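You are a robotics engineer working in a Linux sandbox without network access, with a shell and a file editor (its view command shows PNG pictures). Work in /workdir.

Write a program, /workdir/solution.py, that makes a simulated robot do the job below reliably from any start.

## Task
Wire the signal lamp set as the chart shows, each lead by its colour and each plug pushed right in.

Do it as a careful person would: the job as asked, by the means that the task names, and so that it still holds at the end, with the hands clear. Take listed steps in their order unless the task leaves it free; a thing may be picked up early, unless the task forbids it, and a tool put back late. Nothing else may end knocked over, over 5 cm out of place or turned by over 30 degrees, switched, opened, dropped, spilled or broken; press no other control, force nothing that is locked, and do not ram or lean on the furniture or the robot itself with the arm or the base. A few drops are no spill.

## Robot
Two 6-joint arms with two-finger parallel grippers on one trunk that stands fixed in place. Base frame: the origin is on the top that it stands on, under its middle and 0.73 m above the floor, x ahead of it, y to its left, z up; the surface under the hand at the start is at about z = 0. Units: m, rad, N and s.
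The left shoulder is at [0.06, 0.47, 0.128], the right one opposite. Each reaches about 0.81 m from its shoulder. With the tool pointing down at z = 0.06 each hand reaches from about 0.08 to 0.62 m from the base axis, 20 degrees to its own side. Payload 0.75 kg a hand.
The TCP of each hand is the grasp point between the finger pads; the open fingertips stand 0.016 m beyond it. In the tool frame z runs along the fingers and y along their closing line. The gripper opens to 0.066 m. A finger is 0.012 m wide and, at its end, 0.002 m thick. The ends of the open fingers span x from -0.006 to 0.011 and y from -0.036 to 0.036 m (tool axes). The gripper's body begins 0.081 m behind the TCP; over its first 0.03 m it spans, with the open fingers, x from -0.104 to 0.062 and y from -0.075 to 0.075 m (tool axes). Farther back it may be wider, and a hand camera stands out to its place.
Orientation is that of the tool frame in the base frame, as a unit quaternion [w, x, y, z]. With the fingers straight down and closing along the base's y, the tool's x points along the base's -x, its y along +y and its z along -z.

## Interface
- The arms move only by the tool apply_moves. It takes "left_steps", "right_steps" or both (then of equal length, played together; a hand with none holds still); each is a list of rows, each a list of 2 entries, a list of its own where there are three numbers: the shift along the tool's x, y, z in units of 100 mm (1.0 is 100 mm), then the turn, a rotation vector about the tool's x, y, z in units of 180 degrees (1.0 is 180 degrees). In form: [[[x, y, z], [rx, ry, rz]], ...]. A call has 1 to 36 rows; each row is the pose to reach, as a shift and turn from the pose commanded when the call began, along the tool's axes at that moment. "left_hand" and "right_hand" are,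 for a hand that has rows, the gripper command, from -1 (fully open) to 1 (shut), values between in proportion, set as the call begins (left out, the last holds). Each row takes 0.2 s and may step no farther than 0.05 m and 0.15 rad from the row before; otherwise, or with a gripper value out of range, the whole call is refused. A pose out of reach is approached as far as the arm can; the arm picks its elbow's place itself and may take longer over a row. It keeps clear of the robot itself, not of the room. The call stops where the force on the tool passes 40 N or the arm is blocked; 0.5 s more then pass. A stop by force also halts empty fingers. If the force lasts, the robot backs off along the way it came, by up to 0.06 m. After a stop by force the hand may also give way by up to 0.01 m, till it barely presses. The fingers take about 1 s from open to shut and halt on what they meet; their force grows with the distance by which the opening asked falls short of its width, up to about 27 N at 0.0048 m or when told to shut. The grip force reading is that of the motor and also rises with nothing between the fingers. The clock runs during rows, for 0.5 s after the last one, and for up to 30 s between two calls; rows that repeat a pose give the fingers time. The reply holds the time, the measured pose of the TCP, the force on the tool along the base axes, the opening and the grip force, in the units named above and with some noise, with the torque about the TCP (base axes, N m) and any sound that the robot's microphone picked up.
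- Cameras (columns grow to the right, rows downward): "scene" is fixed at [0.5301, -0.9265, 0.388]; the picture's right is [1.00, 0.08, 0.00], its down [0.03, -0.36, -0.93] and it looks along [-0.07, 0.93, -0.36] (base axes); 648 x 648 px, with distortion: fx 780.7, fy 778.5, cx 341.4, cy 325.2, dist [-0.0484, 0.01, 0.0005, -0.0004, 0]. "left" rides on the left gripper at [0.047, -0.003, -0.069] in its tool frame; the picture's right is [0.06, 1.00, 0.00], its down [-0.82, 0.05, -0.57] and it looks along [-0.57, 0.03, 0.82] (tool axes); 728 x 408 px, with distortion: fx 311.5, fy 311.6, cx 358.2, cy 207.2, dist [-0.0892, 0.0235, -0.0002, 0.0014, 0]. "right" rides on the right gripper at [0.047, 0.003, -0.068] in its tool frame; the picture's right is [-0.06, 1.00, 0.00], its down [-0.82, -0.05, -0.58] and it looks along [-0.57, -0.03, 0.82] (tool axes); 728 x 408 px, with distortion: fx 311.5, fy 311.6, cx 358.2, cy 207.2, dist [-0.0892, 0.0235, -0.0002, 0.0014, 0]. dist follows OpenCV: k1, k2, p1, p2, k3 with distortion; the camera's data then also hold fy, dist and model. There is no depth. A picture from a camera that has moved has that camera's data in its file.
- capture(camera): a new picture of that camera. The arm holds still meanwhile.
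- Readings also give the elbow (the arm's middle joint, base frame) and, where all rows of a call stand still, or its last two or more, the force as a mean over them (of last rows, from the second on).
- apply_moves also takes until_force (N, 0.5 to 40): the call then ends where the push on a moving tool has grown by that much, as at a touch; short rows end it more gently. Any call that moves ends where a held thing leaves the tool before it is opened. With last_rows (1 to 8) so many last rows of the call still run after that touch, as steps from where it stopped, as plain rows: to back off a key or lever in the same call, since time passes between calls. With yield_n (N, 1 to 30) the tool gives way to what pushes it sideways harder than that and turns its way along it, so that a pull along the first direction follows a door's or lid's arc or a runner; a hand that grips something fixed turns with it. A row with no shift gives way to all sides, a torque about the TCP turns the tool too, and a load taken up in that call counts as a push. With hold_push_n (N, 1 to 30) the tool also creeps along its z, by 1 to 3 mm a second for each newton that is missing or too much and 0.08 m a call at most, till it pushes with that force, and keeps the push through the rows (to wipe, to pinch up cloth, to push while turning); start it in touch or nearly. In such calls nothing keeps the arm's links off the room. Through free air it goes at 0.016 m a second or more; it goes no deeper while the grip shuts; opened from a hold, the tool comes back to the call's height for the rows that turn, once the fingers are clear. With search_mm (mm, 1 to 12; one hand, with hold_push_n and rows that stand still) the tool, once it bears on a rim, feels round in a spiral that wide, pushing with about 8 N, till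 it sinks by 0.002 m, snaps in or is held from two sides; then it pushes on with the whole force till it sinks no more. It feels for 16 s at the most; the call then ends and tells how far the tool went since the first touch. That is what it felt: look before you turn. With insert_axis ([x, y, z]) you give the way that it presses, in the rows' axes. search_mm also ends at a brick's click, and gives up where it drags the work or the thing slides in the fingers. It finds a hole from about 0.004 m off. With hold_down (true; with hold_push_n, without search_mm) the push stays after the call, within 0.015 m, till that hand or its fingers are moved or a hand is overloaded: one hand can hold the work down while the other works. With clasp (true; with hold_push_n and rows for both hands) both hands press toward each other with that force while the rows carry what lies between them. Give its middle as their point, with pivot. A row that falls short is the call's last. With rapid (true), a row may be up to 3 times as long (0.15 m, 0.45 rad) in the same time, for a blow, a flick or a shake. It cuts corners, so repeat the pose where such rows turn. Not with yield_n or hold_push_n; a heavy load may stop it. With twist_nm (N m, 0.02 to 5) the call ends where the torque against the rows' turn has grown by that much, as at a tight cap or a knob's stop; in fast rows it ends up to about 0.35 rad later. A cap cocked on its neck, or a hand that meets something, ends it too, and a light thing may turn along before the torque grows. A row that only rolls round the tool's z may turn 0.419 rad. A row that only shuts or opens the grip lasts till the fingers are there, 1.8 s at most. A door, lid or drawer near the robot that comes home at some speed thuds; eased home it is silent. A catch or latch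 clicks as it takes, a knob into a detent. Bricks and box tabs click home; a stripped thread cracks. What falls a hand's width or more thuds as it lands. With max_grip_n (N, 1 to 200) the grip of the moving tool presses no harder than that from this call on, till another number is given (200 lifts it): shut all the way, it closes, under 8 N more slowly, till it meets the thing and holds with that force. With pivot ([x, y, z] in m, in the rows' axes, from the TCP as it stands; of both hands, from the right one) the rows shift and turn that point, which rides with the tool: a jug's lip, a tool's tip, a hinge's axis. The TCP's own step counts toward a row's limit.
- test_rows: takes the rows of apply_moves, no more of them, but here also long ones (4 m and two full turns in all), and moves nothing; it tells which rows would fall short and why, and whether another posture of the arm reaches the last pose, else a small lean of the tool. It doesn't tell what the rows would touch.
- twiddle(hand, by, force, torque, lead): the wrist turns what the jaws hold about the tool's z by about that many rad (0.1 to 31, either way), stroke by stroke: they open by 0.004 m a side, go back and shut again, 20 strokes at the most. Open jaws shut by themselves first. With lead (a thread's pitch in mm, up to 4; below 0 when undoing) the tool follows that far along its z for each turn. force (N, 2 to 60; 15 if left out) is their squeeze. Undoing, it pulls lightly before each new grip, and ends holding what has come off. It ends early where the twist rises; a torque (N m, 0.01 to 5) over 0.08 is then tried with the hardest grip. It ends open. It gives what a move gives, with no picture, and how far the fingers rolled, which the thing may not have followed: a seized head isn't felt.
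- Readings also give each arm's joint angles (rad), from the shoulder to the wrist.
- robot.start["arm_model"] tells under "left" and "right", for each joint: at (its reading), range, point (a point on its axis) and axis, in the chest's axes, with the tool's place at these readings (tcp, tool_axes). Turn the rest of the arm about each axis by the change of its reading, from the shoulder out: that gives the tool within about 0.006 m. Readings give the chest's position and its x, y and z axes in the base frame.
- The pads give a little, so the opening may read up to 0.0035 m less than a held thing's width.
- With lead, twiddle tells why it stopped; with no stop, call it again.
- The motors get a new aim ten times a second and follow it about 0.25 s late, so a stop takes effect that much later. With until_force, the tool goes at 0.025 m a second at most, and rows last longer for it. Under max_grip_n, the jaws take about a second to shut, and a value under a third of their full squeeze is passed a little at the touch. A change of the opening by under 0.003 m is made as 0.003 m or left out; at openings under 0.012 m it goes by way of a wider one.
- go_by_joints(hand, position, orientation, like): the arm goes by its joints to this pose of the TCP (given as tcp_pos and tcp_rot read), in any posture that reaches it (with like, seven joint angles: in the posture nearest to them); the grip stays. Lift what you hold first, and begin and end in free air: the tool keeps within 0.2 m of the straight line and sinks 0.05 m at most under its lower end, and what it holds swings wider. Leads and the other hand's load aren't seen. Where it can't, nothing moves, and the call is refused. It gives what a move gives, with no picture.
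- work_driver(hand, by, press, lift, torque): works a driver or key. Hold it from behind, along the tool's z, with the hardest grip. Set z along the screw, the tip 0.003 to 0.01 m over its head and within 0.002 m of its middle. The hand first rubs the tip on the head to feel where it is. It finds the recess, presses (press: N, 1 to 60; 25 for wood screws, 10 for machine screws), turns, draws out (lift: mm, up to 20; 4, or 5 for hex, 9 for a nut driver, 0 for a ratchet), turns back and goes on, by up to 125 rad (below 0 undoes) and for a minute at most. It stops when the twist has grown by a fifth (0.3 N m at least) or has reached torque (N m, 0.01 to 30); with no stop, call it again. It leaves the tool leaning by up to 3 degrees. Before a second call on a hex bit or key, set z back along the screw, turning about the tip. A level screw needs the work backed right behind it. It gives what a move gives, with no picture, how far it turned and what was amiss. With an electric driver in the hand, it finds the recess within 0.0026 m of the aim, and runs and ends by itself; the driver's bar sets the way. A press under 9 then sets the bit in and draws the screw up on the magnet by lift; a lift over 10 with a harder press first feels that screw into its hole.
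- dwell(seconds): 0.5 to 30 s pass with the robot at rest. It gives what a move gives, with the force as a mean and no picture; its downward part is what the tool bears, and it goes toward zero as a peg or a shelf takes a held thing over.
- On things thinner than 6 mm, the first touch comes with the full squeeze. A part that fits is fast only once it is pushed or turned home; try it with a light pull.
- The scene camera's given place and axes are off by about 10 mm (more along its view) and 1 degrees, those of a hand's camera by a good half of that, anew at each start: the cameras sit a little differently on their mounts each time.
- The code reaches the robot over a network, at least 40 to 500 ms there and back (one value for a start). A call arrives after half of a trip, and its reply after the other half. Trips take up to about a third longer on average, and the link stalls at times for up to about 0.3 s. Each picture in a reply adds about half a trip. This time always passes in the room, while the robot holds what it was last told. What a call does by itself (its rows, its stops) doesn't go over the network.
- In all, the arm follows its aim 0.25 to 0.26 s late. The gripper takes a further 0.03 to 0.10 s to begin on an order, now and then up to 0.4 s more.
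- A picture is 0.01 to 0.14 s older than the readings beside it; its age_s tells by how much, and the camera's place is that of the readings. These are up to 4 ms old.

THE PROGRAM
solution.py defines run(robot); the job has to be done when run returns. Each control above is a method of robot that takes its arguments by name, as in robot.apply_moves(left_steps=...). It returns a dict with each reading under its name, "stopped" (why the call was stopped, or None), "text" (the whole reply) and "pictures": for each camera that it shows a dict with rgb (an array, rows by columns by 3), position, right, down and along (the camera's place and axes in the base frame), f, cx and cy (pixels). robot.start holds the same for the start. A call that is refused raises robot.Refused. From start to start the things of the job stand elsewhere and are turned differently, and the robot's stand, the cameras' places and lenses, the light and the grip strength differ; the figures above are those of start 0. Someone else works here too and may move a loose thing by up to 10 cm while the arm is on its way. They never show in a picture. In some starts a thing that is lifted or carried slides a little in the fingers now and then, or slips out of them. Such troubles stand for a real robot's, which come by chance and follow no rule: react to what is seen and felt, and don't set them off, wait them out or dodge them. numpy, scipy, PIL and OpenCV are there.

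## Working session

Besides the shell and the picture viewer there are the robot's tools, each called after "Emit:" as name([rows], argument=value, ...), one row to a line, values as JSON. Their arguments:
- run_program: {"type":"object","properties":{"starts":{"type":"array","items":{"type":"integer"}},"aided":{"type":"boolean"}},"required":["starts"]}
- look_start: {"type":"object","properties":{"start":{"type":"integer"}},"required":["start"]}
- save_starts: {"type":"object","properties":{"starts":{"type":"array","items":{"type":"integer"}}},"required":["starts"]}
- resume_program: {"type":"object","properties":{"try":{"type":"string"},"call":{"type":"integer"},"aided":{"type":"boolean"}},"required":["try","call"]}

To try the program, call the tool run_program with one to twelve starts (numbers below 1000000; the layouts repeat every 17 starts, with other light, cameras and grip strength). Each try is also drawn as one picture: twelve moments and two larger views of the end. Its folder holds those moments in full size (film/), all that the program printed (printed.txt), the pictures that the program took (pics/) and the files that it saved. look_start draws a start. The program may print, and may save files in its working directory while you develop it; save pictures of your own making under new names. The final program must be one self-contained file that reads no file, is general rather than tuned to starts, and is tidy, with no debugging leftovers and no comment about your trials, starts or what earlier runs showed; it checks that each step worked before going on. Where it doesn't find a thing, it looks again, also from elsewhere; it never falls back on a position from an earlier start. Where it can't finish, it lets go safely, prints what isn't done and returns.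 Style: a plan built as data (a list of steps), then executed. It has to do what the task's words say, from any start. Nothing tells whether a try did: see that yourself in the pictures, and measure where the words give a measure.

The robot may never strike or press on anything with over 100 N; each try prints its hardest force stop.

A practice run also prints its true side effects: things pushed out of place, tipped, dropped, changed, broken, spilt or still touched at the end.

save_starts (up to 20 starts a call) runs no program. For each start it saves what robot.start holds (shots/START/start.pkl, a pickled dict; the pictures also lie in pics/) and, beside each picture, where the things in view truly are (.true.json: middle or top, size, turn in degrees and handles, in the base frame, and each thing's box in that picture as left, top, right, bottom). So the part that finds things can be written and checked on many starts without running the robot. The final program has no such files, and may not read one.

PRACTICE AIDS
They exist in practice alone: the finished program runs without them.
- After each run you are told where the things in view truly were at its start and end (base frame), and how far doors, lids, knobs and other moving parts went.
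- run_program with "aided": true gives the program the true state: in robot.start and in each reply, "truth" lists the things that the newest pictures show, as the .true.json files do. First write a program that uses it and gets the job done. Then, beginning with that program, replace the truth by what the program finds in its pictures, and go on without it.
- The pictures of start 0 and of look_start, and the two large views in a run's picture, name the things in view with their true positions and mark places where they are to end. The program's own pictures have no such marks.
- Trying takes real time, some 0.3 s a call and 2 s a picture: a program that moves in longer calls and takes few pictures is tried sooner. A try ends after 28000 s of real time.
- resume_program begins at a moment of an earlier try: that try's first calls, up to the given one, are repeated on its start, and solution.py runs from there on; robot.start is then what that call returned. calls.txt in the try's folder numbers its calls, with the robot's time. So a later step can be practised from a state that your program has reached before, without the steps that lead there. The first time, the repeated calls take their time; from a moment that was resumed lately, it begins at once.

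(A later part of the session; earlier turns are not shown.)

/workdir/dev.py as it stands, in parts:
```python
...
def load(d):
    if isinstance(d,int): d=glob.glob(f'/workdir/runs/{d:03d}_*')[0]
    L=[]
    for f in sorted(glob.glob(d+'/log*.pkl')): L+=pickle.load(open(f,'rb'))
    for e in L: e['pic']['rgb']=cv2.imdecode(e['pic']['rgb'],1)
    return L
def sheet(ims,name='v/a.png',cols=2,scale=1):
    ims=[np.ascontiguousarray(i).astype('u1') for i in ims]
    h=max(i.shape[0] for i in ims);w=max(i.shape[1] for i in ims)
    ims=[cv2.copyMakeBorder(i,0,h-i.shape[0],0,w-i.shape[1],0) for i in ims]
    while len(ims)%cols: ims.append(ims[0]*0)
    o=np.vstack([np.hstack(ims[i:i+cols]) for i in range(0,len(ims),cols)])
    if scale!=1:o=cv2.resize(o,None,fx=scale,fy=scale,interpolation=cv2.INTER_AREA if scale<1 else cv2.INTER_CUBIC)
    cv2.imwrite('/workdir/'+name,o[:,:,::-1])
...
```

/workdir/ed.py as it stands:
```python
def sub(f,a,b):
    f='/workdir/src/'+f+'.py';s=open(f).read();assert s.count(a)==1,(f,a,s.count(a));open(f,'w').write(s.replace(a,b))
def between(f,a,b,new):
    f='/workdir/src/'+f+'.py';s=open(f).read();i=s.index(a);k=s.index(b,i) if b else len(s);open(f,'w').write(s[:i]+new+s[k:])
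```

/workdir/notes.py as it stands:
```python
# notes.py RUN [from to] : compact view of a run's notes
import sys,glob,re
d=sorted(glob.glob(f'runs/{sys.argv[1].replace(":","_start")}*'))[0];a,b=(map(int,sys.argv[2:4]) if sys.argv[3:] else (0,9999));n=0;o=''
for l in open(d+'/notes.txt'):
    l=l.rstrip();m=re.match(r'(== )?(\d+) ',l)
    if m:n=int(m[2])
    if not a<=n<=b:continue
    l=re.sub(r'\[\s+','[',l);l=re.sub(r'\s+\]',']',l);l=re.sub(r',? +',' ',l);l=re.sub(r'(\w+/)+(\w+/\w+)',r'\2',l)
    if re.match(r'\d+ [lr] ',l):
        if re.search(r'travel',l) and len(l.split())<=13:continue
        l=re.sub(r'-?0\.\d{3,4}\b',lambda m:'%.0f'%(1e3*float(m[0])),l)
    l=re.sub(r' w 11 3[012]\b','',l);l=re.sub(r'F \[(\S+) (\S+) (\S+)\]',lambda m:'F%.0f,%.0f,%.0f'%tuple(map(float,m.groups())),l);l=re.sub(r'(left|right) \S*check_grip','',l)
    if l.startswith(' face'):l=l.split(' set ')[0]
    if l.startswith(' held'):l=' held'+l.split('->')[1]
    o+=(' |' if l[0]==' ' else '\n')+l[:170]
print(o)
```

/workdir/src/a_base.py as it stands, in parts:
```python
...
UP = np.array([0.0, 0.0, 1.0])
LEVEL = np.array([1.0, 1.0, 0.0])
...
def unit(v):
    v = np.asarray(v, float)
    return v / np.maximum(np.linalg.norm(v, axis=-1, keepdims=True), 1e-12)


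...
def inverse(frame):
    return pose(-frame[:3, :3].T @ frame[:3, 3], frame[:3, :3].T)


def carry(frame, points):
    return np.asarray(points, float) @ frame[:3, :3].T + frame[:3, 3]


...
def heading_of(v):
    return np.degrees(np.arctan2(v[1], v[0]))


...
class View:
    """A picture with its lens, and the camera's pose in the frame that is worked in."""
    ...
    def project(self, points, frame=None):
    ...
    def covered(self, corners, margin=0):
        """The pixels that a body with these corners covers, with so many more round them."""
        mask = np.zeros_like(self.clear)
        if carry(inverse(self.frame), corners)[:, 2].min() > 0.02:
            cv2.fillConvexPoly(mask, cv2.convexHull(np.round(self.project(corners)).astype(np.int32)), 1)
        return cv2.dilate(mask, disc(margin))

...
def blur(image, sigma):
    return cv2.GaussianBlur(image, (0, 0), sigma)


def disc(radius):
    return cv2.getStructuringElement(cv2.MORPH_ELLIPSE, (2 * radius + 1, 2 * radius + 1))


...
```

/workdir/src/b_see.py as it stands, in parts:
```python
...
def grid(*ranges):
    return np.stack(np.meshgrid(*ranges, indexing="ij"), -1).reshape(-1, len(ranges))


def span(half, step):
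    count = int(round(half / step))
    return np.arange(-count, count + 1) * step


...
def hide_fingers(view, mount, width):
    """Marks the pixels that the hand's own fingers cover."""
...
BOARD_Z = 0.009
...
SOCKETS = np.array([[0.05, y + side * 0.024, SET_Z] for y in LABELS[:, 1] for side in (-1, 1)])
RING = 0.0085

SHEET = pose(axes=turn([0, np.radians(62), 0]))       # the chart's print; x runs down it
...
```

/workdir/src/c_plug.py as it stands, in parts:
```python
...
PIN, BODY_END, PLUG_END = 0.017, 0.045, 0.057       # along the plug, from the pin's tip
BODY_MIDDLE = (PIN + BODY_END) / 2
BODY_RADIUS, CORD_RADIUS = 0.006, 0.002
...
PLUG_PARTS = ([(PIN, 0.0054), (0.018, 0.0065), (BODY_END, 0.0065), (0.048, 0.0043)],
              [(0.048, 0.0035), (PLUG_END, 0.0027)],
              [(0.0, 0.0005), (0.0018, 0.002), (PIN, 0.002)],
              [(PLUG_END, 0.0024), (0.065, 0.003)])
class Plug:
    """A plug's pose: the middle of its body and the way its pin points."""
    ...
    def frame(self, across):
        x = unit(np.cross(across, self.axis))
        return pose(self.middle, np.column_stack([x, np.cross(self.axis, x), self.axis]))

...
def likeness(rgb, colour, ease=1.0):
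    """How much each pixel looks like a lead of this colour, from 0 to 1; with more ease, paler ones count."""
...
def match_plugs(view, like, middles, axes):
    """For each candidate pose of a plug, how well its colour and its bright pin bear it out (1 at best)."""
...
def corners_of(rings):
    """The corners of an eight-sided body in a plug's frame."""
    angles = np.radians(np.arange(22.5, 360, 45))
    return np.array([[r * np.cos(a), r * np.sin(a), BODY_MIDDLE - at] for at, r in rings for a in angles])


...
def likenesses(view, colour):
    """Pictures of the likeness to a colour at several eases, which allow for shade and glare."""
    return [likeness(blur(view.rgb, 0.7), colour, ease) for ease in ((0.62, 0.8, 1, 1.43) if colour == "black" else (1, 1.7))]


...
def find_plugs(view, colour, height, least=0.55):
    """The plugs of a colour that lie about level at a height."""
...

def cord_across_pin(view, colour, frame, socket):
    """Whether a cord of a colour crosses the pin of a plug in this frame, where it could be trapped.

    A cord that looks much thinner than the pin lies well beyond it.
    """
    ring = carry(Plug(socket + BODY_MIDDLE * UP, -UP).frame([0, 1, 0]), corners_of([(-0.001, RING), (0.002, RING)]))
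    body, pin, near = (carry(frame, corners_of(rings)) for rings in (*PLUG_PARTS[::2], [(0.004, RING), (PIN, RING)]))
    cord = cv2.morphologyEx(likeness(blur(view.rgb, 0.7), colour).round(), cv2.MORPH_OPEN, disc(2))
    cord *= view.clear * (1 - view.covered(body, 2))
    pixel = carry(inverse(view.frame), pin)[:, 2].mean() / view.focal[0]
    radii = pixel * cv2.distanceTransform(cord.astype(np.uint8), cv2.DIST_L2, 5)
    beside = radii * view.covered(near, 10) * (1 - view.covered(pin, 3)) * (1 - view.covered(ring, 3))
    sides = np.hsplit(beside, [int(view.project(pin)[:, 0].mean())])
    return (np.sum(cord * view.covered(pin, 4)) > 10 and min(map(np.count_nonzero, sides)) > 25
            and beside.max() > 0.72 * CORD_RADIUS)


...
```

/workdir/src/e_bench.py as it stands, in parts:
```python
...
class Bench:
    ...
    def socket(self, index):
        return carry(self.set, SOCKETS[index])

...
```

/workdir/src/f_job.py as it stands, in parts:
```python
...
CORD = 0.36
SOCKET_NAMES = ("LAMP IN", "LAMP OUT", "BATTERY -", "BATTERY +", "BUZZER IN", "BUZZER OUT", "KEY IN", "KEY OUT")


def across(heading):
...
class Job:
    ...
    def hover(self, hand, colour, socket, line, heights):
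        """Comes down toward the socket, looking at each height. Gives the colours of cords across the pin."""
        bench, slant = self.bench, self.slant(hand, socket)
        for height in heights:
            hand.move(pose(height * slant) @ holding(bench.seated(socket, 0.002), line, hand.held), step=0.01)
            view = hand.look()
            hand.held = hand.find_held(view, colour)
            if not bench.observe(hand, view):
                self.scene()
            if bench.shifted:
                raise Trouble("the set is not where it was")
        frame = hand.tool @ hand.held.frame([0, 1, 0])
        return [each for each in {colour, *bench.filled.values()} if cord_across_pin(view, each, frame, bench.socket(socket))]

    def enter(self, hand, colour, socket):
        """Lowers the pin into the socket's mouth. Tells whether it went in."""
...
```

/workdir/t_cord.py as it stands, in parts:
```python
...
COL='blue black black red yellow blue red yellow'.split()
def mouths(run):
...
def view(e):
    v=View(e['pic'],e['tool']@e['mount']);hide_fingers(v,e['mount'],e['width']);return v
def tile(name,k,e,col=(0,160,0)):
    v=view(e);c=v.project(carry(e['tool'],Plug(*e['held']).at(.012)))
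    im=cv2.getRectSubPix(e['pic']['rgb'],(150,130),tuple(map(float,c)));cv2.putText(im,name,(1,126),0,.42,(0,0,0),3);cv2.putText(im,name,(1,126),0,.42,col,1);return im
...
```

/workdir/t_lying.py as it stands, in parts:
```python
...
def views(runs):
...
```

View /workdir/v/a.png

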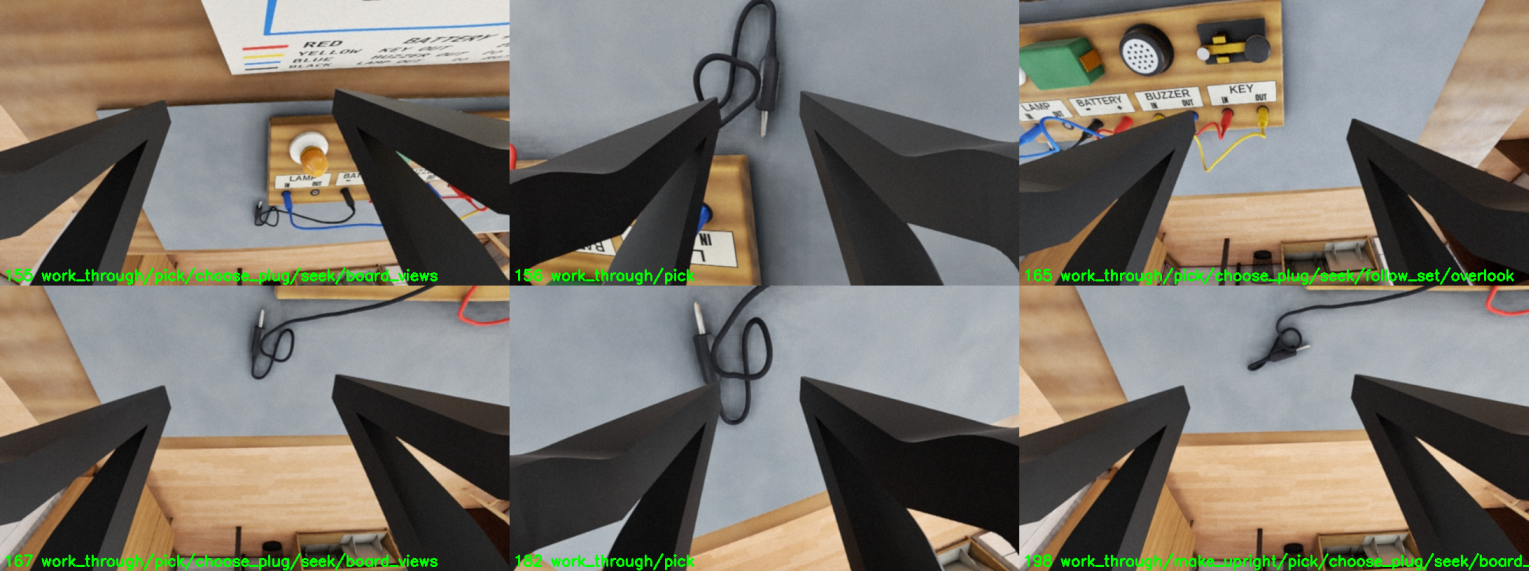

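```bash
cd /workdir && cat zoom.py | head -20; python notes.py 033:26 435 470 | grep -v "park/" | cut -c1-170; tail -c 1500 runs/033_start26/printed.txt
```

```text
# usage: zoom.py RUN:start socket i j ... : crops round a socket
from dev import *
d=sorted(glob.glob(f'runs/{sys.argv[1].replace(":","_start")}*'))[0];L=load(d);k=int(sys.argv[2]);ims=[]
I=[int(i) for i in sys.argv[3:]]
if len(I)==2 and I[1]<0: I=range(I[0],min(len(L),-I[1]))
for i in I:
    e=L[i]
    if e['cam']=='scene': continue
    v=View(e['pic'],e['tool']@e['mount']);hide_fingers(v,e['mount'],e['width']);p=carry(e['set'],SOCKETS[k])+.01*UP;c=v.project(p);z=carry(inverse(v.frame),p)[2]
    if sample(v.clear,c[None])[0]<.5 or not .03<z<.3: continue
    s=int(.085*311/z);im=cv2.resize(cv2.getRectSubPix(e['pic']['rgb'],(s,s),tuple(map(float,c))),(280,280),interpolation=cv2.INTER_CUBIC);cv2.putText(im,str(i),(3,275),0,.6,(0,255,0),2);ims.append(im)
sheet(ims[:15],cols=5)

435 l swing/grip 1 [594 147 52] F-5,4,7 w 11 28
436 l make_upright/swing 4 [592 148 87] F-0,0,-3 w 11 28
437 PIC 109  | held 36.2@20 d0.0 s0.98 | grip False err [-0.3 1.2 1.3] tilt 16/17 z0.072 tip [172.6 109.2 45.9]
== 437 plug_in yellow 4
438 PIC 110 scene plug_in/scene
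439 l plug_in/bring 13 [554 48 103] F-8,7,-2 w 11 27
440 l plug_in/hover 10 [481 62 102] F7,-7,0 w 11 28
441 PIC 111 left plug_in/hover | held 36.2@20 d0.0 s0.98 | face 61/16 [-0.4 -0.1 -0.4]
442 l plug_in/hover 4 [474 59 93] F-6,6,-1 w 11 28
443 PIC 112 left plug_in/hover | held 36.2@20 d0.0 s0.98 | face 57/13 [-0.4 0.3 -0.1] | corded [] err [-1. -0.3 0.7] tilt 1/1 z0.076
444 l enter/shift 7 [478 54 88] F-6,7,-1 w 11 29 | off [0.6 -0.2 -0.]
445 l settle/shift 7 [477 51 85] F-2,2,0 w 11 28 | off [-0.5 -1. 1.]
446 l settle/shift 7 [479 53 83] F-0,-0,1 w 11 28 | off [1.3 0.8 -0.8]
447 l enter/shove 3 [478 52 83] F2,-1,2 w 11 28 | 2N [-0. -0.5 0.9]
448 l enter/shove 3 [478 52 82] F0,-1,2 w 11 28 | 2N [0. -0.5 0.7]
449 l enter/shove 3 [478 52 80] F1,-1,2 w 11 28 | 4N [0.3 0.5 -1.3]
450 l enter/shove 3 [477 52 75] F-2,4,4 w 11 28 | 6N [-0.3 0. -6.5]
451 PIC 113 left plug_in/enter | held 36.1@19 d-0.0 s0.79 | face 49/8 [-0.3 0.2 0.] | entered True
452 l press_in/shove 3 [477 52 72] F5,-4,5 w 11 28 | 7N [0.4 -0.7 26.9]
453 l press_in/shove 3 [477 52 70] F4,-3,11 w 11 28 | 9N [0.3 -0.7 24.2]
454 l press_in/shove 3 [477 52 68] F-2,1,10 w 11 28 | 11N [0.3 -0.6 22.5]
455 l press_in/shove 3 [477 52 68] F2,-1,15 w 11 28 | 13N [0.3 -0.6 22.5]
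456 l press_in/let_up 2 [477 52 68] F-2,2,0 w 11 28
457 l let_go/grip 1 [476 52 68] F-3,2,0 w 20 0
== 457 push_home yellow 4
458 l settle/shift 7 [476 52 88] F6,-7,-0 w 20 0 | off [-0.5 -1.1 -0.5]
459 l push_home/grip 1 [476 52 89] F6,-8,0 w 5 28
460 l press_in/shove 3 [476 52 88] F2,-0,14 w 5 28 | 13N [-0. 0.4 43.]
461 l press_in/shove 3 [477 52 87] F-3,5,17 w 5 28 | 17N [0.6 0.7 42.]
462 l press_in/shove 3 [477 52 87] F-2,4,20 w 5 28 | 20N [0.6 0.7 41.8]
463 l press_in/shove 3 [477 53 87] F-4,6,22 w 5 28 | 23N [0.6 1.2 41.7]
464 l press_in/shove 3 [477 53 86] F1,-1,23 w 5 28 | 24N [1. 0.9 41.2]
465 l press_in/shove 3 [477 53 86] F-6,6,26 w 5 28 heard: snap | 25N [0.1 1.9 40.3]
466 l press_in/shove 3 [477 53 82] F-3,5,28 w 6 28 | 30N [0.5 1.8 36.7]
467 l press_in/let_up 3 [477 53 84] F-2,2,2 w 6 28
468 l let_go/grip 1 [478 53 84] F3,-3,0 w 20 0
469 l push_home/leave 5 [462 68 141] F1,0,-3 w 20 0
== 470 pick yellow 7
DROP ['hand_over', 'bring'] 78 Trying to put a red plug into KEY IN: the plug slipped from the fingers
DROP ['settle', 'shift'] 283 Trying to put a yellow plug into BUZZER IN: the plug slipped from the fingers
DROP ['plug_in', 'hover'] 334 Trying to put a yellow plug into BUZZER IN: the plug slipped from the fingers
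DROP ['settle', 'shift'] 388 Trying to put a yellow plug into BUZZER IN: the plug slipped from the fingers
All plugs are in and have snapped home.
home {0, 1, 2, 3, 4, 5, 6, 7} filled 8 pics 156
```

```bash
cd /workdir && python zoom.py 033:26 4 111 -156
```

```text
(no output)
```

View /workdir/v/a.png

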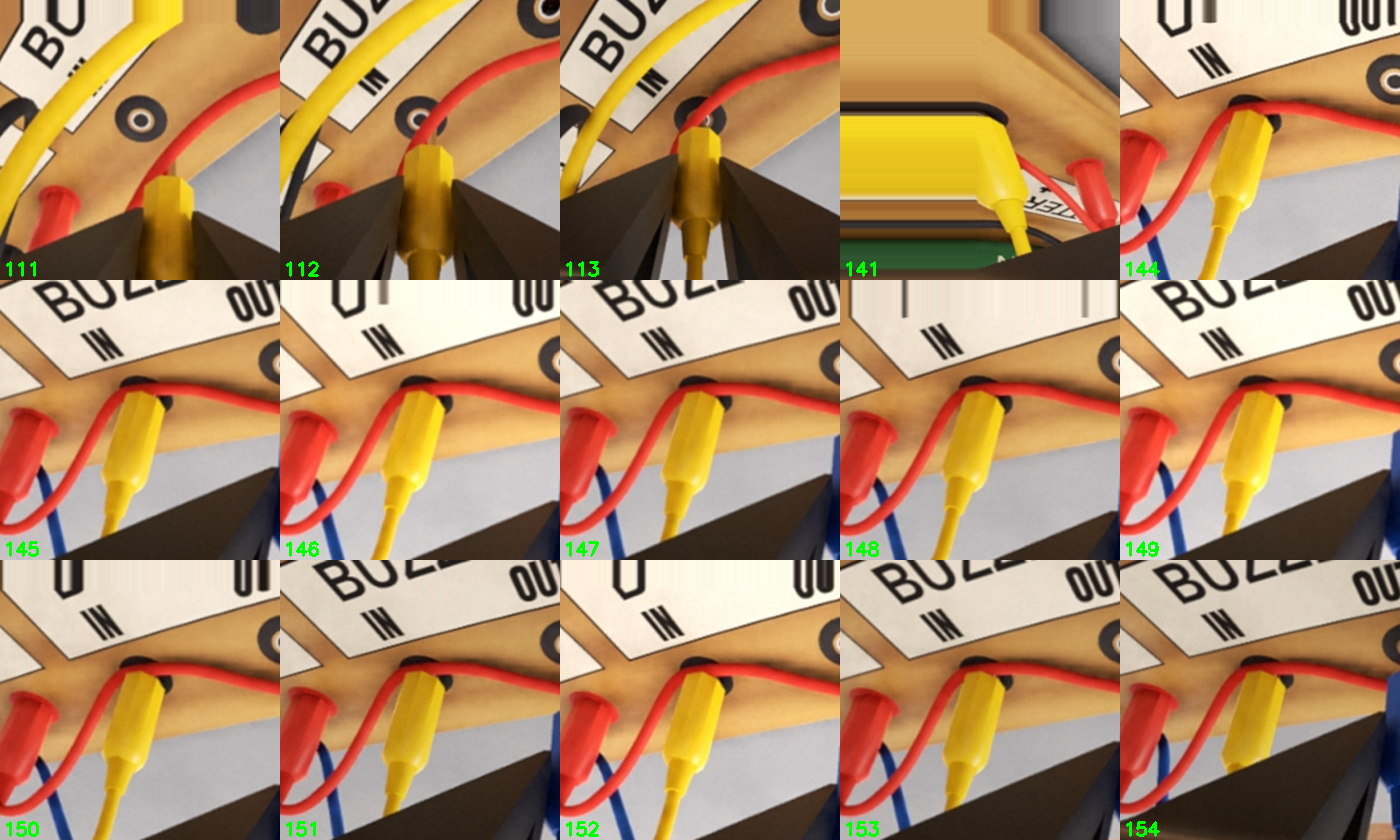

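```bash
cd /workdir && cat t_cord2.py; cat dev.py; ls runs | sed 's/_start/:/' | tr '\n' ' '; nproc
```

```text
from t_cord import *
ims=[];R=[]
for run in sys.argv[1:]:
    M=mouths(run)
    for i,(name,k,e,h) in enumerate(M):
        if not e['tag'].endswith('hover') or not M[i-1][2]['tag'].endswith('hover') and not M[i+1][2]['tag'].endswith('enter') or h>.017:continue
        v=view(e);frame=e['tool']@Plug(*e['held']).frame([0,1,0]);socket=carry(e['set'],SOCKETS[k])
        ring = carry(Plug(socket + BODY_MIDDLE * UP, -UP).frame([0, 1, 0]), corners_of([(-0.001, RING), (0.002, RING)]))
        body, pin, near = (carry(frame, corners_of(rings)) for rings in (*PLUG_PARTS[::2], [(0.004, RING), (PIN, RING)]))
        for c in COLOURS:
            cord = cv2.morphologyEx(likeness(blur(v.rgb, 0.7), c).round(), cv2.MORPH_OPEN, disc(2))
            if c==COL[k]:cord *= 1 - v.covered(body, 2)
            cord*=v.clear
            beside = cord * v.covered(near, 10) * (1 - v.covered(pin, 3)) * (1 - v.covered(ring, 3))
            x=int(v.project(pin)[:, 0].mean())
            th=cv2.distanceTransform(cord.astype('u1'),cv2.DIST_L2,5)*beside
            r=CORD_RADIUS*v.focal[0]/carry(inverse(v.frame),pin)[:,2].mean()
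            sides=[s.sum() for s in np.hsplit(beside,[x])];t=[s.max()/r for s in np.hsplit(th,[x])]
            on=np.sum(cord * v.covered(pin))
            if min(sides)>25 and (on>5 or np.sum(cord*v.covered(pin,4))>10):
                im=tile(name,k,e,(255,255,0));s='%s %d %.2f %.2f'%(c[:3],on,*t)
                cv2.putText(im,s,(1,12),0,.42,(0,0,0),3);cv2.putText(im,s,(1,12),0,.42,(0,255,0),1);R.append((c==COL[k],np.mean(t),len(R),im))
print(len(R));sheet([r[3] for r in sorted(R)],cols=10)
import glob,pickle,sys,json
for f in sorted(glob.glob('/workdir/src/[a-w]_*.py')): exec(open(f).read())
np.set_printoptions(precision=4,suppress=True,linewidth=200)
def load(d):
    if isinstance(d,int): d=glob.glob(f'/workdir/runs/{d:03d}_*')[0]
    L=[]
    for f in sorted(glob.glob(d+'/log*.pkl')): L+=pickle.load(open(f,'rb'))
    for e in L: e['pic']['rgb']=cv2.imdecode(e['pic']['rgb'],1)
    return L
def sheet(ims,name='v/a.png',cols=2,scale=1):
    ims=[np.ascontiguousarray(i).astype('u1') for i in ims]
    h=max(i.shape[0] for i in ims);w=max(i.shape[1] for i in ims)
    ims=[cv2.copyMakeBorder(i,0,h-i.shape[0],0,w-i.shape[1],0) for i in ims]
    while len(ims)%cols: ims.append(ims[0]*0)
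    o=np.vstack([np.hstack(ims[i:i+cols]) for i in range(0,len(ims),cols)])
    if scale!=1:o=cv2.resize(o,None,fx=scale,fy=scale,interpolation=cv2.INTER_AREA if scale<1 else cv2.INTER_CUBIC)
    cv2.imwrite('/workdir/'+name,o[:,:,::-1])
def draw(im,v,plug,z=1,col=(0,255,0)):
    (p,n),seen,fits,_=plug.dbg
    for a,b,s,f in zip(p,n,seen,fits):cv2.line(im,tuple(((a+.5)*z-.5).clip(-99,9999).round().astype(int)),tuple(((a+.5)*z-.5+4*b).clip(-99,9999).round().astype(int)),col if f else (255,0,255) if s else (0,0,255))
def crop(v,plug,z=3,w=110,h=140):
    im=cv2.resize(v.rgb,None,fx=z,fy=z,interpolation=cv2.INTER_CUBIC).clip(0,255).astype('u1');draw(im,v,plug,z)
    c=v.project(plug.at(.027));return cv2.getRectSubPix(im,(int(w*z),int(h*z)),tuple(float(round(x*z)) for x in c))
def things(s):
    T={}
    for f in glob.glob(f'/workdir/shots/{s%17}/pics/*.true.json'):
        for t in json.load(open(f))['things']: T[t['name']]=t
    return T
def frame_of(t): return pose([*t['centre'][:2],0],turn([0,0,np.radians(t['yaw']-90)]))
def shot(s): return pickle.load(open(f'/workdir/shots/{s}/start.pkl','rb'))
def dots(v,pts,im=None,col=(0,255,0)):
    im=v.rgb.clip(0,255).astype('u1') if im is None else im
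    for p in v.project(pts):cv2.circle(im,tuple(p.clip(-9,999).round().astype(int)),0,col,-1)
    return im
002:0 003:1 003:16 003:3 003:7 004:1 005:1 006:7 007:1 008:1 009:1 010:1 011:1 012:1 013:1 014:1 015:1 016:1 017:1 018:1 018:12 018:3 019:1 020:1 021:1 022:1 023:12 023:3 024:12 024:2 024:3 024:4 024:5 024:6 025:5 026:0 026:1 026:10 026:11 026:13 026:7 026:8 026:9 027:14 027:15 027:16 027:19 027:22 027:23 027:25 027:27 028:101 028:102 028:103 028:104 028:105 028:106 028:107 028:108 028:110 028:112 029:104 030:110 031:110 032:104 033:24 033:26 033:28 033:29 033:30 033:31 2
```

```bash
cd /workdir && cat t_cord.py; cat > t_cord3.py <<'E'
from t_cord import *
import os
# all last-hover pictures with any cord on the pin: features
R=[]
for run in sys.argv[1:]:
    M=mouths(run)
    for i,(name,k,e,h) in enumerate(M[:-1]):
        if not e['tag'].endswith('hover') or not M[i+1][2]['tag'].endswith('enter'):continue
        out=[]
        for e in (e,M[i+1][2]):
            v=view(e);frame=e['tool']@Plug(*e['held']).frame([0,1,0]);socket=carry(e['set'],SOCKETS[k])
            ring = carry(Plug(socket + BODY_MIDDLE * UP, -UP).frame([0, 1, 0]), corners_of([(-0.001, RING), (0.002, RING)]))
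            body, pin, near = (carry(frame, corners_of(rings)) for rings in (*PLUG_PARTS[::2], [(0.004, RING), (PIN, RING)]))
            f={}
            for c in {COL[k],*e['filled'].values()}:
                cord = cv2.morphologyEx(likeness(blur(v.rgb, 0.7), c).round(), cv2.MORPH_OPEN, disc(2))
                cord *= v.clear*(1 - v.covered(body, 2))
                if c=='black':cord*=1-v.covered(ring,2)
                pixel = carry(inverse(v.frame), pin)[:, 2].mean() / v.focal[0]
                radii = pixel * cv2.distanceTransform(cord.astype(np.uint8), cv2.DIST_L2, 5)
                beside = radii * v.covered(near, 10) * (1 - v.covered(pin, 3))
                x=int(v.project(pin)[:, 0].mean())
                f[c]=(int(np.sum(cord*v.covered(pin,4))),*[np.count_nonzero(s) for s in np.hsplit(beside,[x])],beside.max()/CORD_RADIUS,cord_across_pin(v,c,frame,socket))
            out.append((e,f))
        for c in out[0][1]:
            if max(f[c][0] for e,f in out)>10:
                ims=[]
                for e,f in out:
                    im=tile(name,k,e,(255,0,0) if f[c][4] else (255,255,0));s='%s %d %d %d %.1f'%(c[:3],*f[c][:4])
                    cv2.putText(im,s,(1,12),0,.42,(0,0,0),3);cv2.putText(im,s,(1,12),0,.42,(0,255,0),1);ims.append(im)
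                R.append((-min(out[0][1][c][1:3]),len(R),np.hstack(ims)))
print(len(R));sheet([r[2] for r in sorted(R)[:40]],cols=5)
E
time python t_cord3.py 026 027 028 033
```

```text
# usage: t_cord.py RUN.. : last hover picture and entry picture of each try (cached)
from dev import *
import os,re
COL='blue black black red yellow blue red yellow'.split()
def mouths(run):
    f=f'v/tries{run}.pkl'
    if not os.path.exists(f):
        o=[]
        for d in sorted(glob.glob(f'runs/{run}_*')):
            L=pickle.load(open(d+'/log.pkl','rb'))
            for i,e in enumerate(L):
                if e['tag'].endswith(('enter','hover')):
                    k=np.argmin(np.linalg.norm(carry(e['set'],SOCKETS)-carry(e['tool'],PAD),axis=1))
                    h=carry(e['tool'],Plug(*e['held']).at(0))[2]-SET_Z
                    o.append(('%s:%s s%d p%d'%(run[1:],d.split('start')[1],k,i),k,e,h))
        pickle.dump(o,open(f,'wb'))
    o=pickle.load(open(f,'rb'))
    for x in o:x[2]['pic']['rgb']=cv2.imdecode(x[2]['pic']['rgb'],1)
    return o
def view(e):
    v=View(e['pic'],e['tool']@e['mount']);hide_fingers(v,e['mount'],e['width']);return v
def tile(name,k,e,col=(0,160,0)):
    v=view(e);c=v.project(carry(e['tool'],Plug(*e['held']).at(.012)))
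    im=cv2.getRectSubPix(e['pic']['rgb'],(150,130),tuple(map(float,c)));cv2.putText(im,name,(1,126),0,.42,(0,0,0),3);cv2.putText(im,name,(1,126),0,.42,col,1);return im
if __name__=='__main__':
  ims=[];n=0
  for run in sys.argv[1:]:
    M=mouths(run)
    for i,(name,k,e,h) in enumerate(M):
        if not e['tag'].endswith('enter'):continue
        n+=1;v=view(e);fr=e['tool']@Plug(*e['held']).frame([0,1,0])
        body,pin=(carry(fr,corners_of(r)) for r in PLUG_PARTS[::2])
        p=carry(e['set'],SOCKETS[k]);ring=carry(Plug(p + BODY_MIDDLE * UP, -UP).frame([0, 1, 0]), corners_of([(-0.001, RING), (0.002, RING)]))
        near=v.covered(pin,28)*(1-v.covered(body,3))*(1-v.covered(pin,2))*v.clear
        s=[(cv2.morphologyEx(likeness(blur(v.rgb,.7),c).round(),cv2.MORPH_OPEN,disc(2))*near*(1-v.covered(ring,3)*(c=='black' or k==3))).sum() for c in COLOURS]
        if max(s)>120:ims+=[tile(*M[i-1][:3],(255,255,0)),tile(name,k,e,(0,255,0))]
  print(n,len(ims)//2);sheet(ims,cols=10)
38
real	0m37.937s
user	0m32.401s
sys	0m1.060s
```

View /workdir/v/a.png

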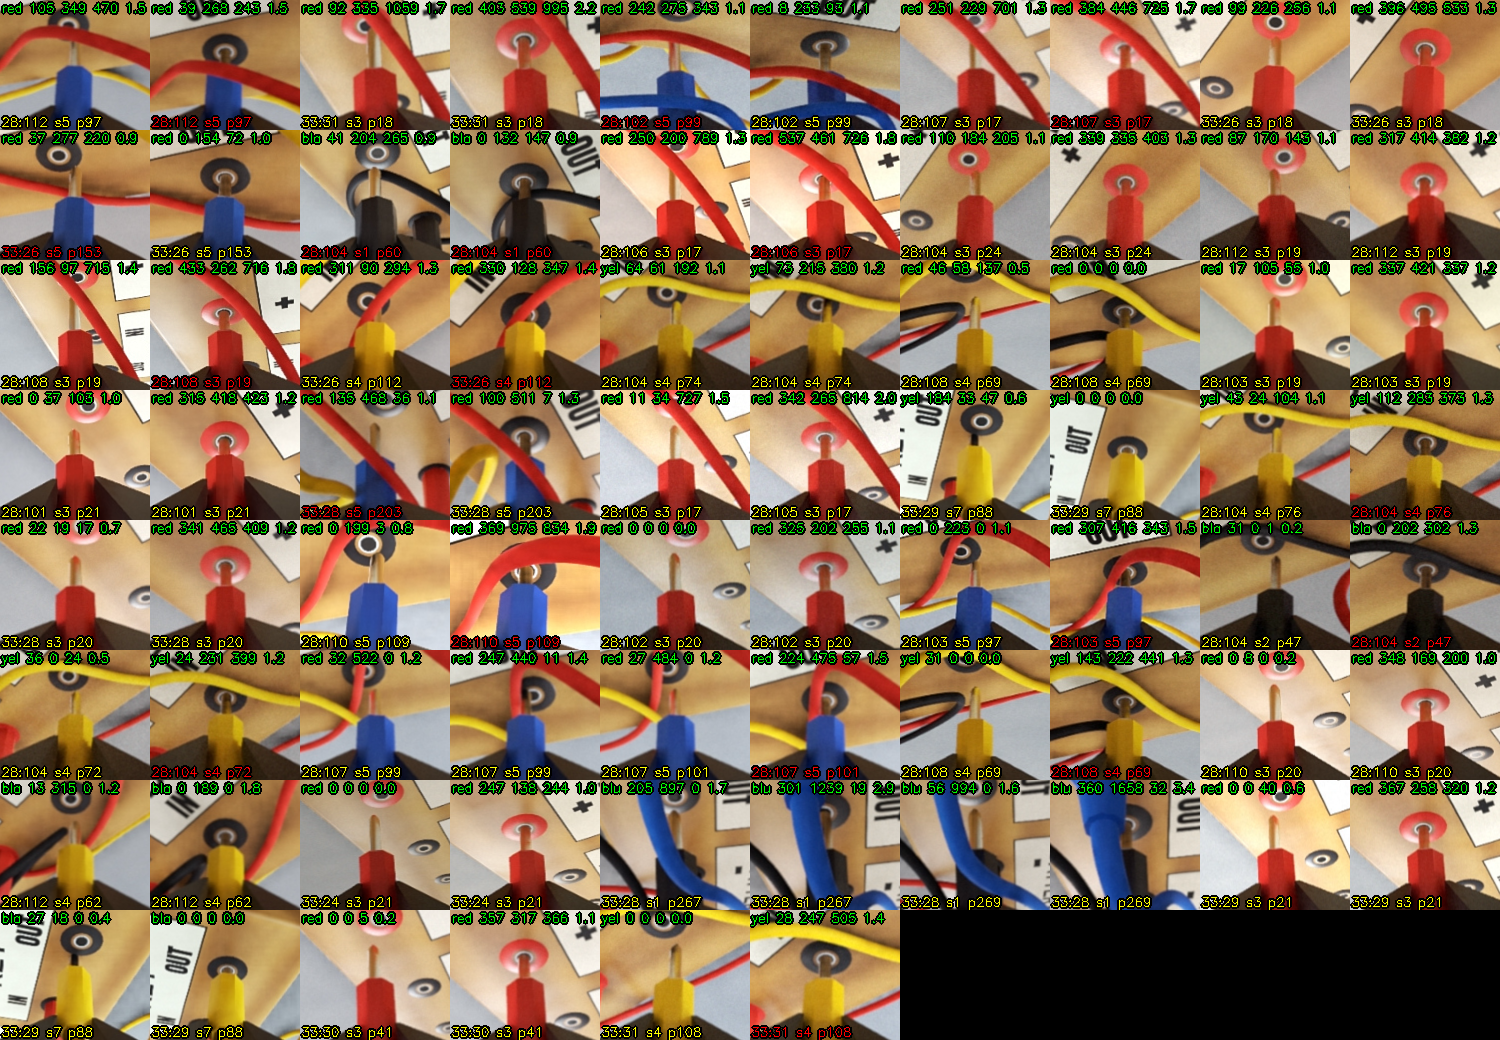

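```bash
cd /workdir && cat > /tmp/e.py <<'E'
import sys;sys.path.insert(0,'/workdir')
from ed import *
# ring masked only where it has the cord's colour
sub('c_plug','def cord_across_pin(view, colour, frame, socket):','def cord_across_pin(view, colour, frame, socket, ring_colour):')
sub('c_plug','''    beside = radii * view.covered(near, 10) * (1 - view.covered(pin, 3)) * (1 - view.covered(ring, 3))
''','''    beside = radii * view.covered(near, 10) * (1 - view.covered(pin, 3))
    if colour == ring_colour:
        beside *= 1 - view.covered(ring, 3)
''')
sub('f_job','''        return [each for each in {colour, *bench.filled.values()} if cord_across_pin(view, each, frame, bench.socket(socket))]
''','''        return [each for each in {colour, *bench.filled.values()}
                if cord_across_pin(view, each, frame, bench.socket(socket), RING_COLOURS[socket])]
''')
sub('f_job','''SOCKET_NAMES = ("LAMP IN", "LAMP OUT", "BATTERY -", "BATTERY +", "BUZZER IN", "BUZZER OUT", "KEY IN", "KEY OUT")
''','')
sub('b_see','''RING = 0.0085
''','''SOCKET_NAMES = ("LAMP IN", "LAMP OUT", "BATTERY -", "BATTERY +", "BUZZER IN", "BUZZER OUT", "KEY IN", "KEY OUT")
RING, RING_COLOURS = 0.0085, ["red" if "+" in name else "black" for name in SOCKET_NAMES]
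''')
E
python /tmp/e.py; cat > /tmp/t.py <<'E'
import sys;sys.path.insert(0,'/workdir')
from dev import *
import time
L=load('runs/033_start31')
for i in (45,49,53,61,68,75,79,85,91,156,163,182,193):
    e=L[i];v=View(e['pic'],e['tool']@e['mount']);hide_fingers(v,e['mount'],e['width']);t=time.time()
    P=find_plugs(v,'black',BOARD_Z+BODY_RADIUS)
    T=[(np.round(x['centre'],3),x['yaw']) for x in e['truth'] if x['name']=='black plug' and x['centre'][2]<.03]
    print(i,[(p.middle.round(3).tolist(),round(heading_of(p.axis)),round(p.score,2)) for p in P],T,round(time.time()-t,1))
E
python /tmp/t.py
```

```text
45 [([0.538, 0.188, 0.016], 53, np.float64(0.73)), ([0.466, 0.084, 0.015], -122, np.float64(0.58))] [(array([0.54 , 0.19 , 0.022]), 147.0)] 0.3
49 [([0.614, 0.099, 0.016], -101, np.float64(0.78))] [(array([0.611, 0.093, 0.016]), 170.0)] 0.3
53 [([0.604, 0.106, 0.016], -62, np.float64(0.62))] [(array([0.609, 0.099, 0.016]), -144.0)] 0.5
61 [] [(array([0.603, 0.094, 0.016]), -151.0)] 0.2
68 [([0.861, 0.105, 0.016], -138, np.float64(0.6)), ([0.792, 0.168, 0.017], -127, np.float64(0.73)), ([0.89, 0.132, 0.016], 38, np.float64(0.73))] [(array([ 0.589, -0.089,  0.015]), 29.0)] 0.9
75 [([0.869, 0.101, 0.016], -138, np.float64(0.65)), ([0.59, -0.089, 0.016], 132, np.float64(0.56)), ([0.908, 0.138, 0.015], 40, np.float64(0.68)), ([0.471, 0.032, 0.016], -25, np.float64(0.64))] [(array([ 0.589, -0.089,  0.015]), 29.0)] 1.2
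79 [([0.879, 0.076, 0.015], -159, np.float64(0.62)), ([0.902, 0.009, 0.016], 46, np.float64(0.68)), ([0.879, 0.062, 0.016], -147, np.float64(0.63)), ([0.94, 0.027, 0.015], 24, np.float64(0.58))] [(array([ 0.602, -0.08 ,  0.015]), -138.0)] 0.8
85 [([0.538, -0.243, 0.018], 46, np.float64(0.67))] [(array([ 0.532, -0.246,  0.018]), 19.0)] 0.3
91 [([0.526, -0.236, 0.016], 70, np.float64(0.91))] [(array([ 0.519, -0.236,  0.015]), 160.0)] 0.8
156 [([0.549, -0.245, 0.016], 167, np.float64(0.64))] [(array([ 0.541, -0.244,  0.015]), 77.0)] 0.7
163 [([0.549, -0.245, 0.016], 167, np.float64(0.65)), ([0.491, -0.226, 0.016], 5, np.float64(0.55))] [(array([ 0.541, -0.244,  0.015]), 77.0)] 0.4
182 [([0.549, -0.246, 0.015], 167, np.float64(0.71))] [(array([ 0.541, -0.244,  0.015]), 77.0)] 0.3
193 [([0.548, -0.246, 0.017], 167, np.float64(0.69))] [(array([ 0.541, -0.244,  0.015]), 77.0)] 0.3
```

```bash
cd /workdir && cat t_again.py
```

```text
from t_lying import *
import time
rng=np.random.default_rng(0);R={c:[] for c in COLOURS};F={c:[] for c in COLOURS}
for d,i,e,v,j in views(sys.argv[1:]):
    if e['tag'].split('/')[-1]!='pick': continue
    tool=v.frame@inverse(e['mount']);p=carry(tool,[0,0,.05])-.02*UP
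    x=min([x for x in e['truth'] if x['name'].endswith('plug')],key=lambda x:np.linalg.norm(x['centre']-p));col=x['name'].split()[0];t=np.array(x['centre'])
    ax=unit((tool[:3,0]+.3*tool[:3,2])*LEVEL);t0=time.time()
    g=find_again(v,col,Plug(t+rng.normal(0,.005,3)*LEVEL,ax))
    if g is None: print('miss',d,i,col);continue
    R[col].append([g.score,*(1e3*(g.at(.0285)-t)@np.array([ax,np.cross(UP,ax),UP]).T)])
    for sh in (.045*ax,-.045*ax,.04*np.cross(UP,ax)*rng.choice([-.8,.8])):
        g=find_again(v,col,Plug(t+sh,ax));F[col].append(0 if g is None else round(float(g.score),2))
print(time.time()-t0)
for c in R:a=np.array(R[c]);print(c,len(a),np.sort(a[:,0])[:4].round(2),a[:,1:].mean(0).round(1),a[:,1:].std(0).round(1),np.abs(a[:,1:]).max(0).round(1),'false',[f for f in F[c] if f])
```

```bash
cd /workdir && cat > /tmp/t.py <<'E'
import sys;sys.path.insert(0,'/workdir')
from t_lying import *
R=[]
def best(view,colour,plug):
    changes = grid(span(0.021, 0.0015), span(0.021, 0.0015), span(0.35, 0.0875))
    middles, axes = plug.middle + changes * LEVEL, Rotation.from_rotvec(changes * UP).apply(unit(plug.axis * LEVEL))
    return np.max([match_plugs(view, like, middles, axes) for like in likenesses(view, colour)])
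for d,i,e,v,j in views(['027','033']):
    if e['tag'].split('/')[-1]!='pick': continue
    tool=v.frame@inverse(e['mount']);p=carry(tool,[0,0,.05])-.02*UP
    T=[x for x in e['truth'] if x['name'].endswith('plug')]
    if not T: continue
    x=min(T,key=lambda x:np.linalg.norm(x['centre']-p));col=x['name'].split()[0];t=np.array(x['centre'])
    if np.linalg.norm(t-p)>.05: continue
    ax=unit((tool[:3,0]+.3*tool[:3,2])*LEVEL)
    a,b=best(v,col,Plug(t,ax)),best(v,col,Plug(t,-ax));R.append((round(float(a-b),2),round(float(a),2),d,i,col))
R.sort();print(len(R));[print(r) for r in R[:14]];print(sorted(r[1:] for r in R)[:14])
E
time python /tmp/t.py
```

```text
185
(-0.24, 0.48, '033:31', 156, 'black')
(-0.21, 0.5, '033:31', 163, 'black')
(-0.16, 0.62, '033:28', 86, 'black')
(-0.13, 0.59, '033:31', 232, 'black')
(-0.1, 0.35, '027:27', 172, 'red')
(-0.08, 0.61, '033:31', 68, 'black')
(-0.08, 0.66, '027:27', 224, 'red')
(-0.06, 0.55, '027:27', 114, 'red')
(-0.06, 0.64, '033:31', 75, 'black')
(-0.05, 0.34, '027:27', 152, 'red')
(0.0, 0.57, '027:27', 237, 'red')
(0.07, 0.57, '033:31', 251, 'black')
(0.09, 0.7, '033:28', 46, 'black')
(0.12, 0.71, '033:26', 54, 'black')
[(0.34, '027:27', 152, 'red'), (0.35, '027:27', 172, 'red'), (0.48, '033:31', 156, 'black'), (0.5, '033:31', 163, 'black'), (0.55, '027:27', 114, 'red'), (0.57, '027:27', 237, 'red'), (0.57, '033:31', 251, 'black'), (0.59, '033:31', 232, 'black'), (0.61, '033:31', 68, 'black'), (0.62, '033:28', 86, 'black'), (0.64, '033:31', 75, 'black'), (0.66, '027:27', 224, 'red'), (0.67, '033:31', 79, 'black'), (0.7, '033:28', 46, 'black')]
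real	1m51.769s
user	2m29.815s
sys	0m1.948s
```

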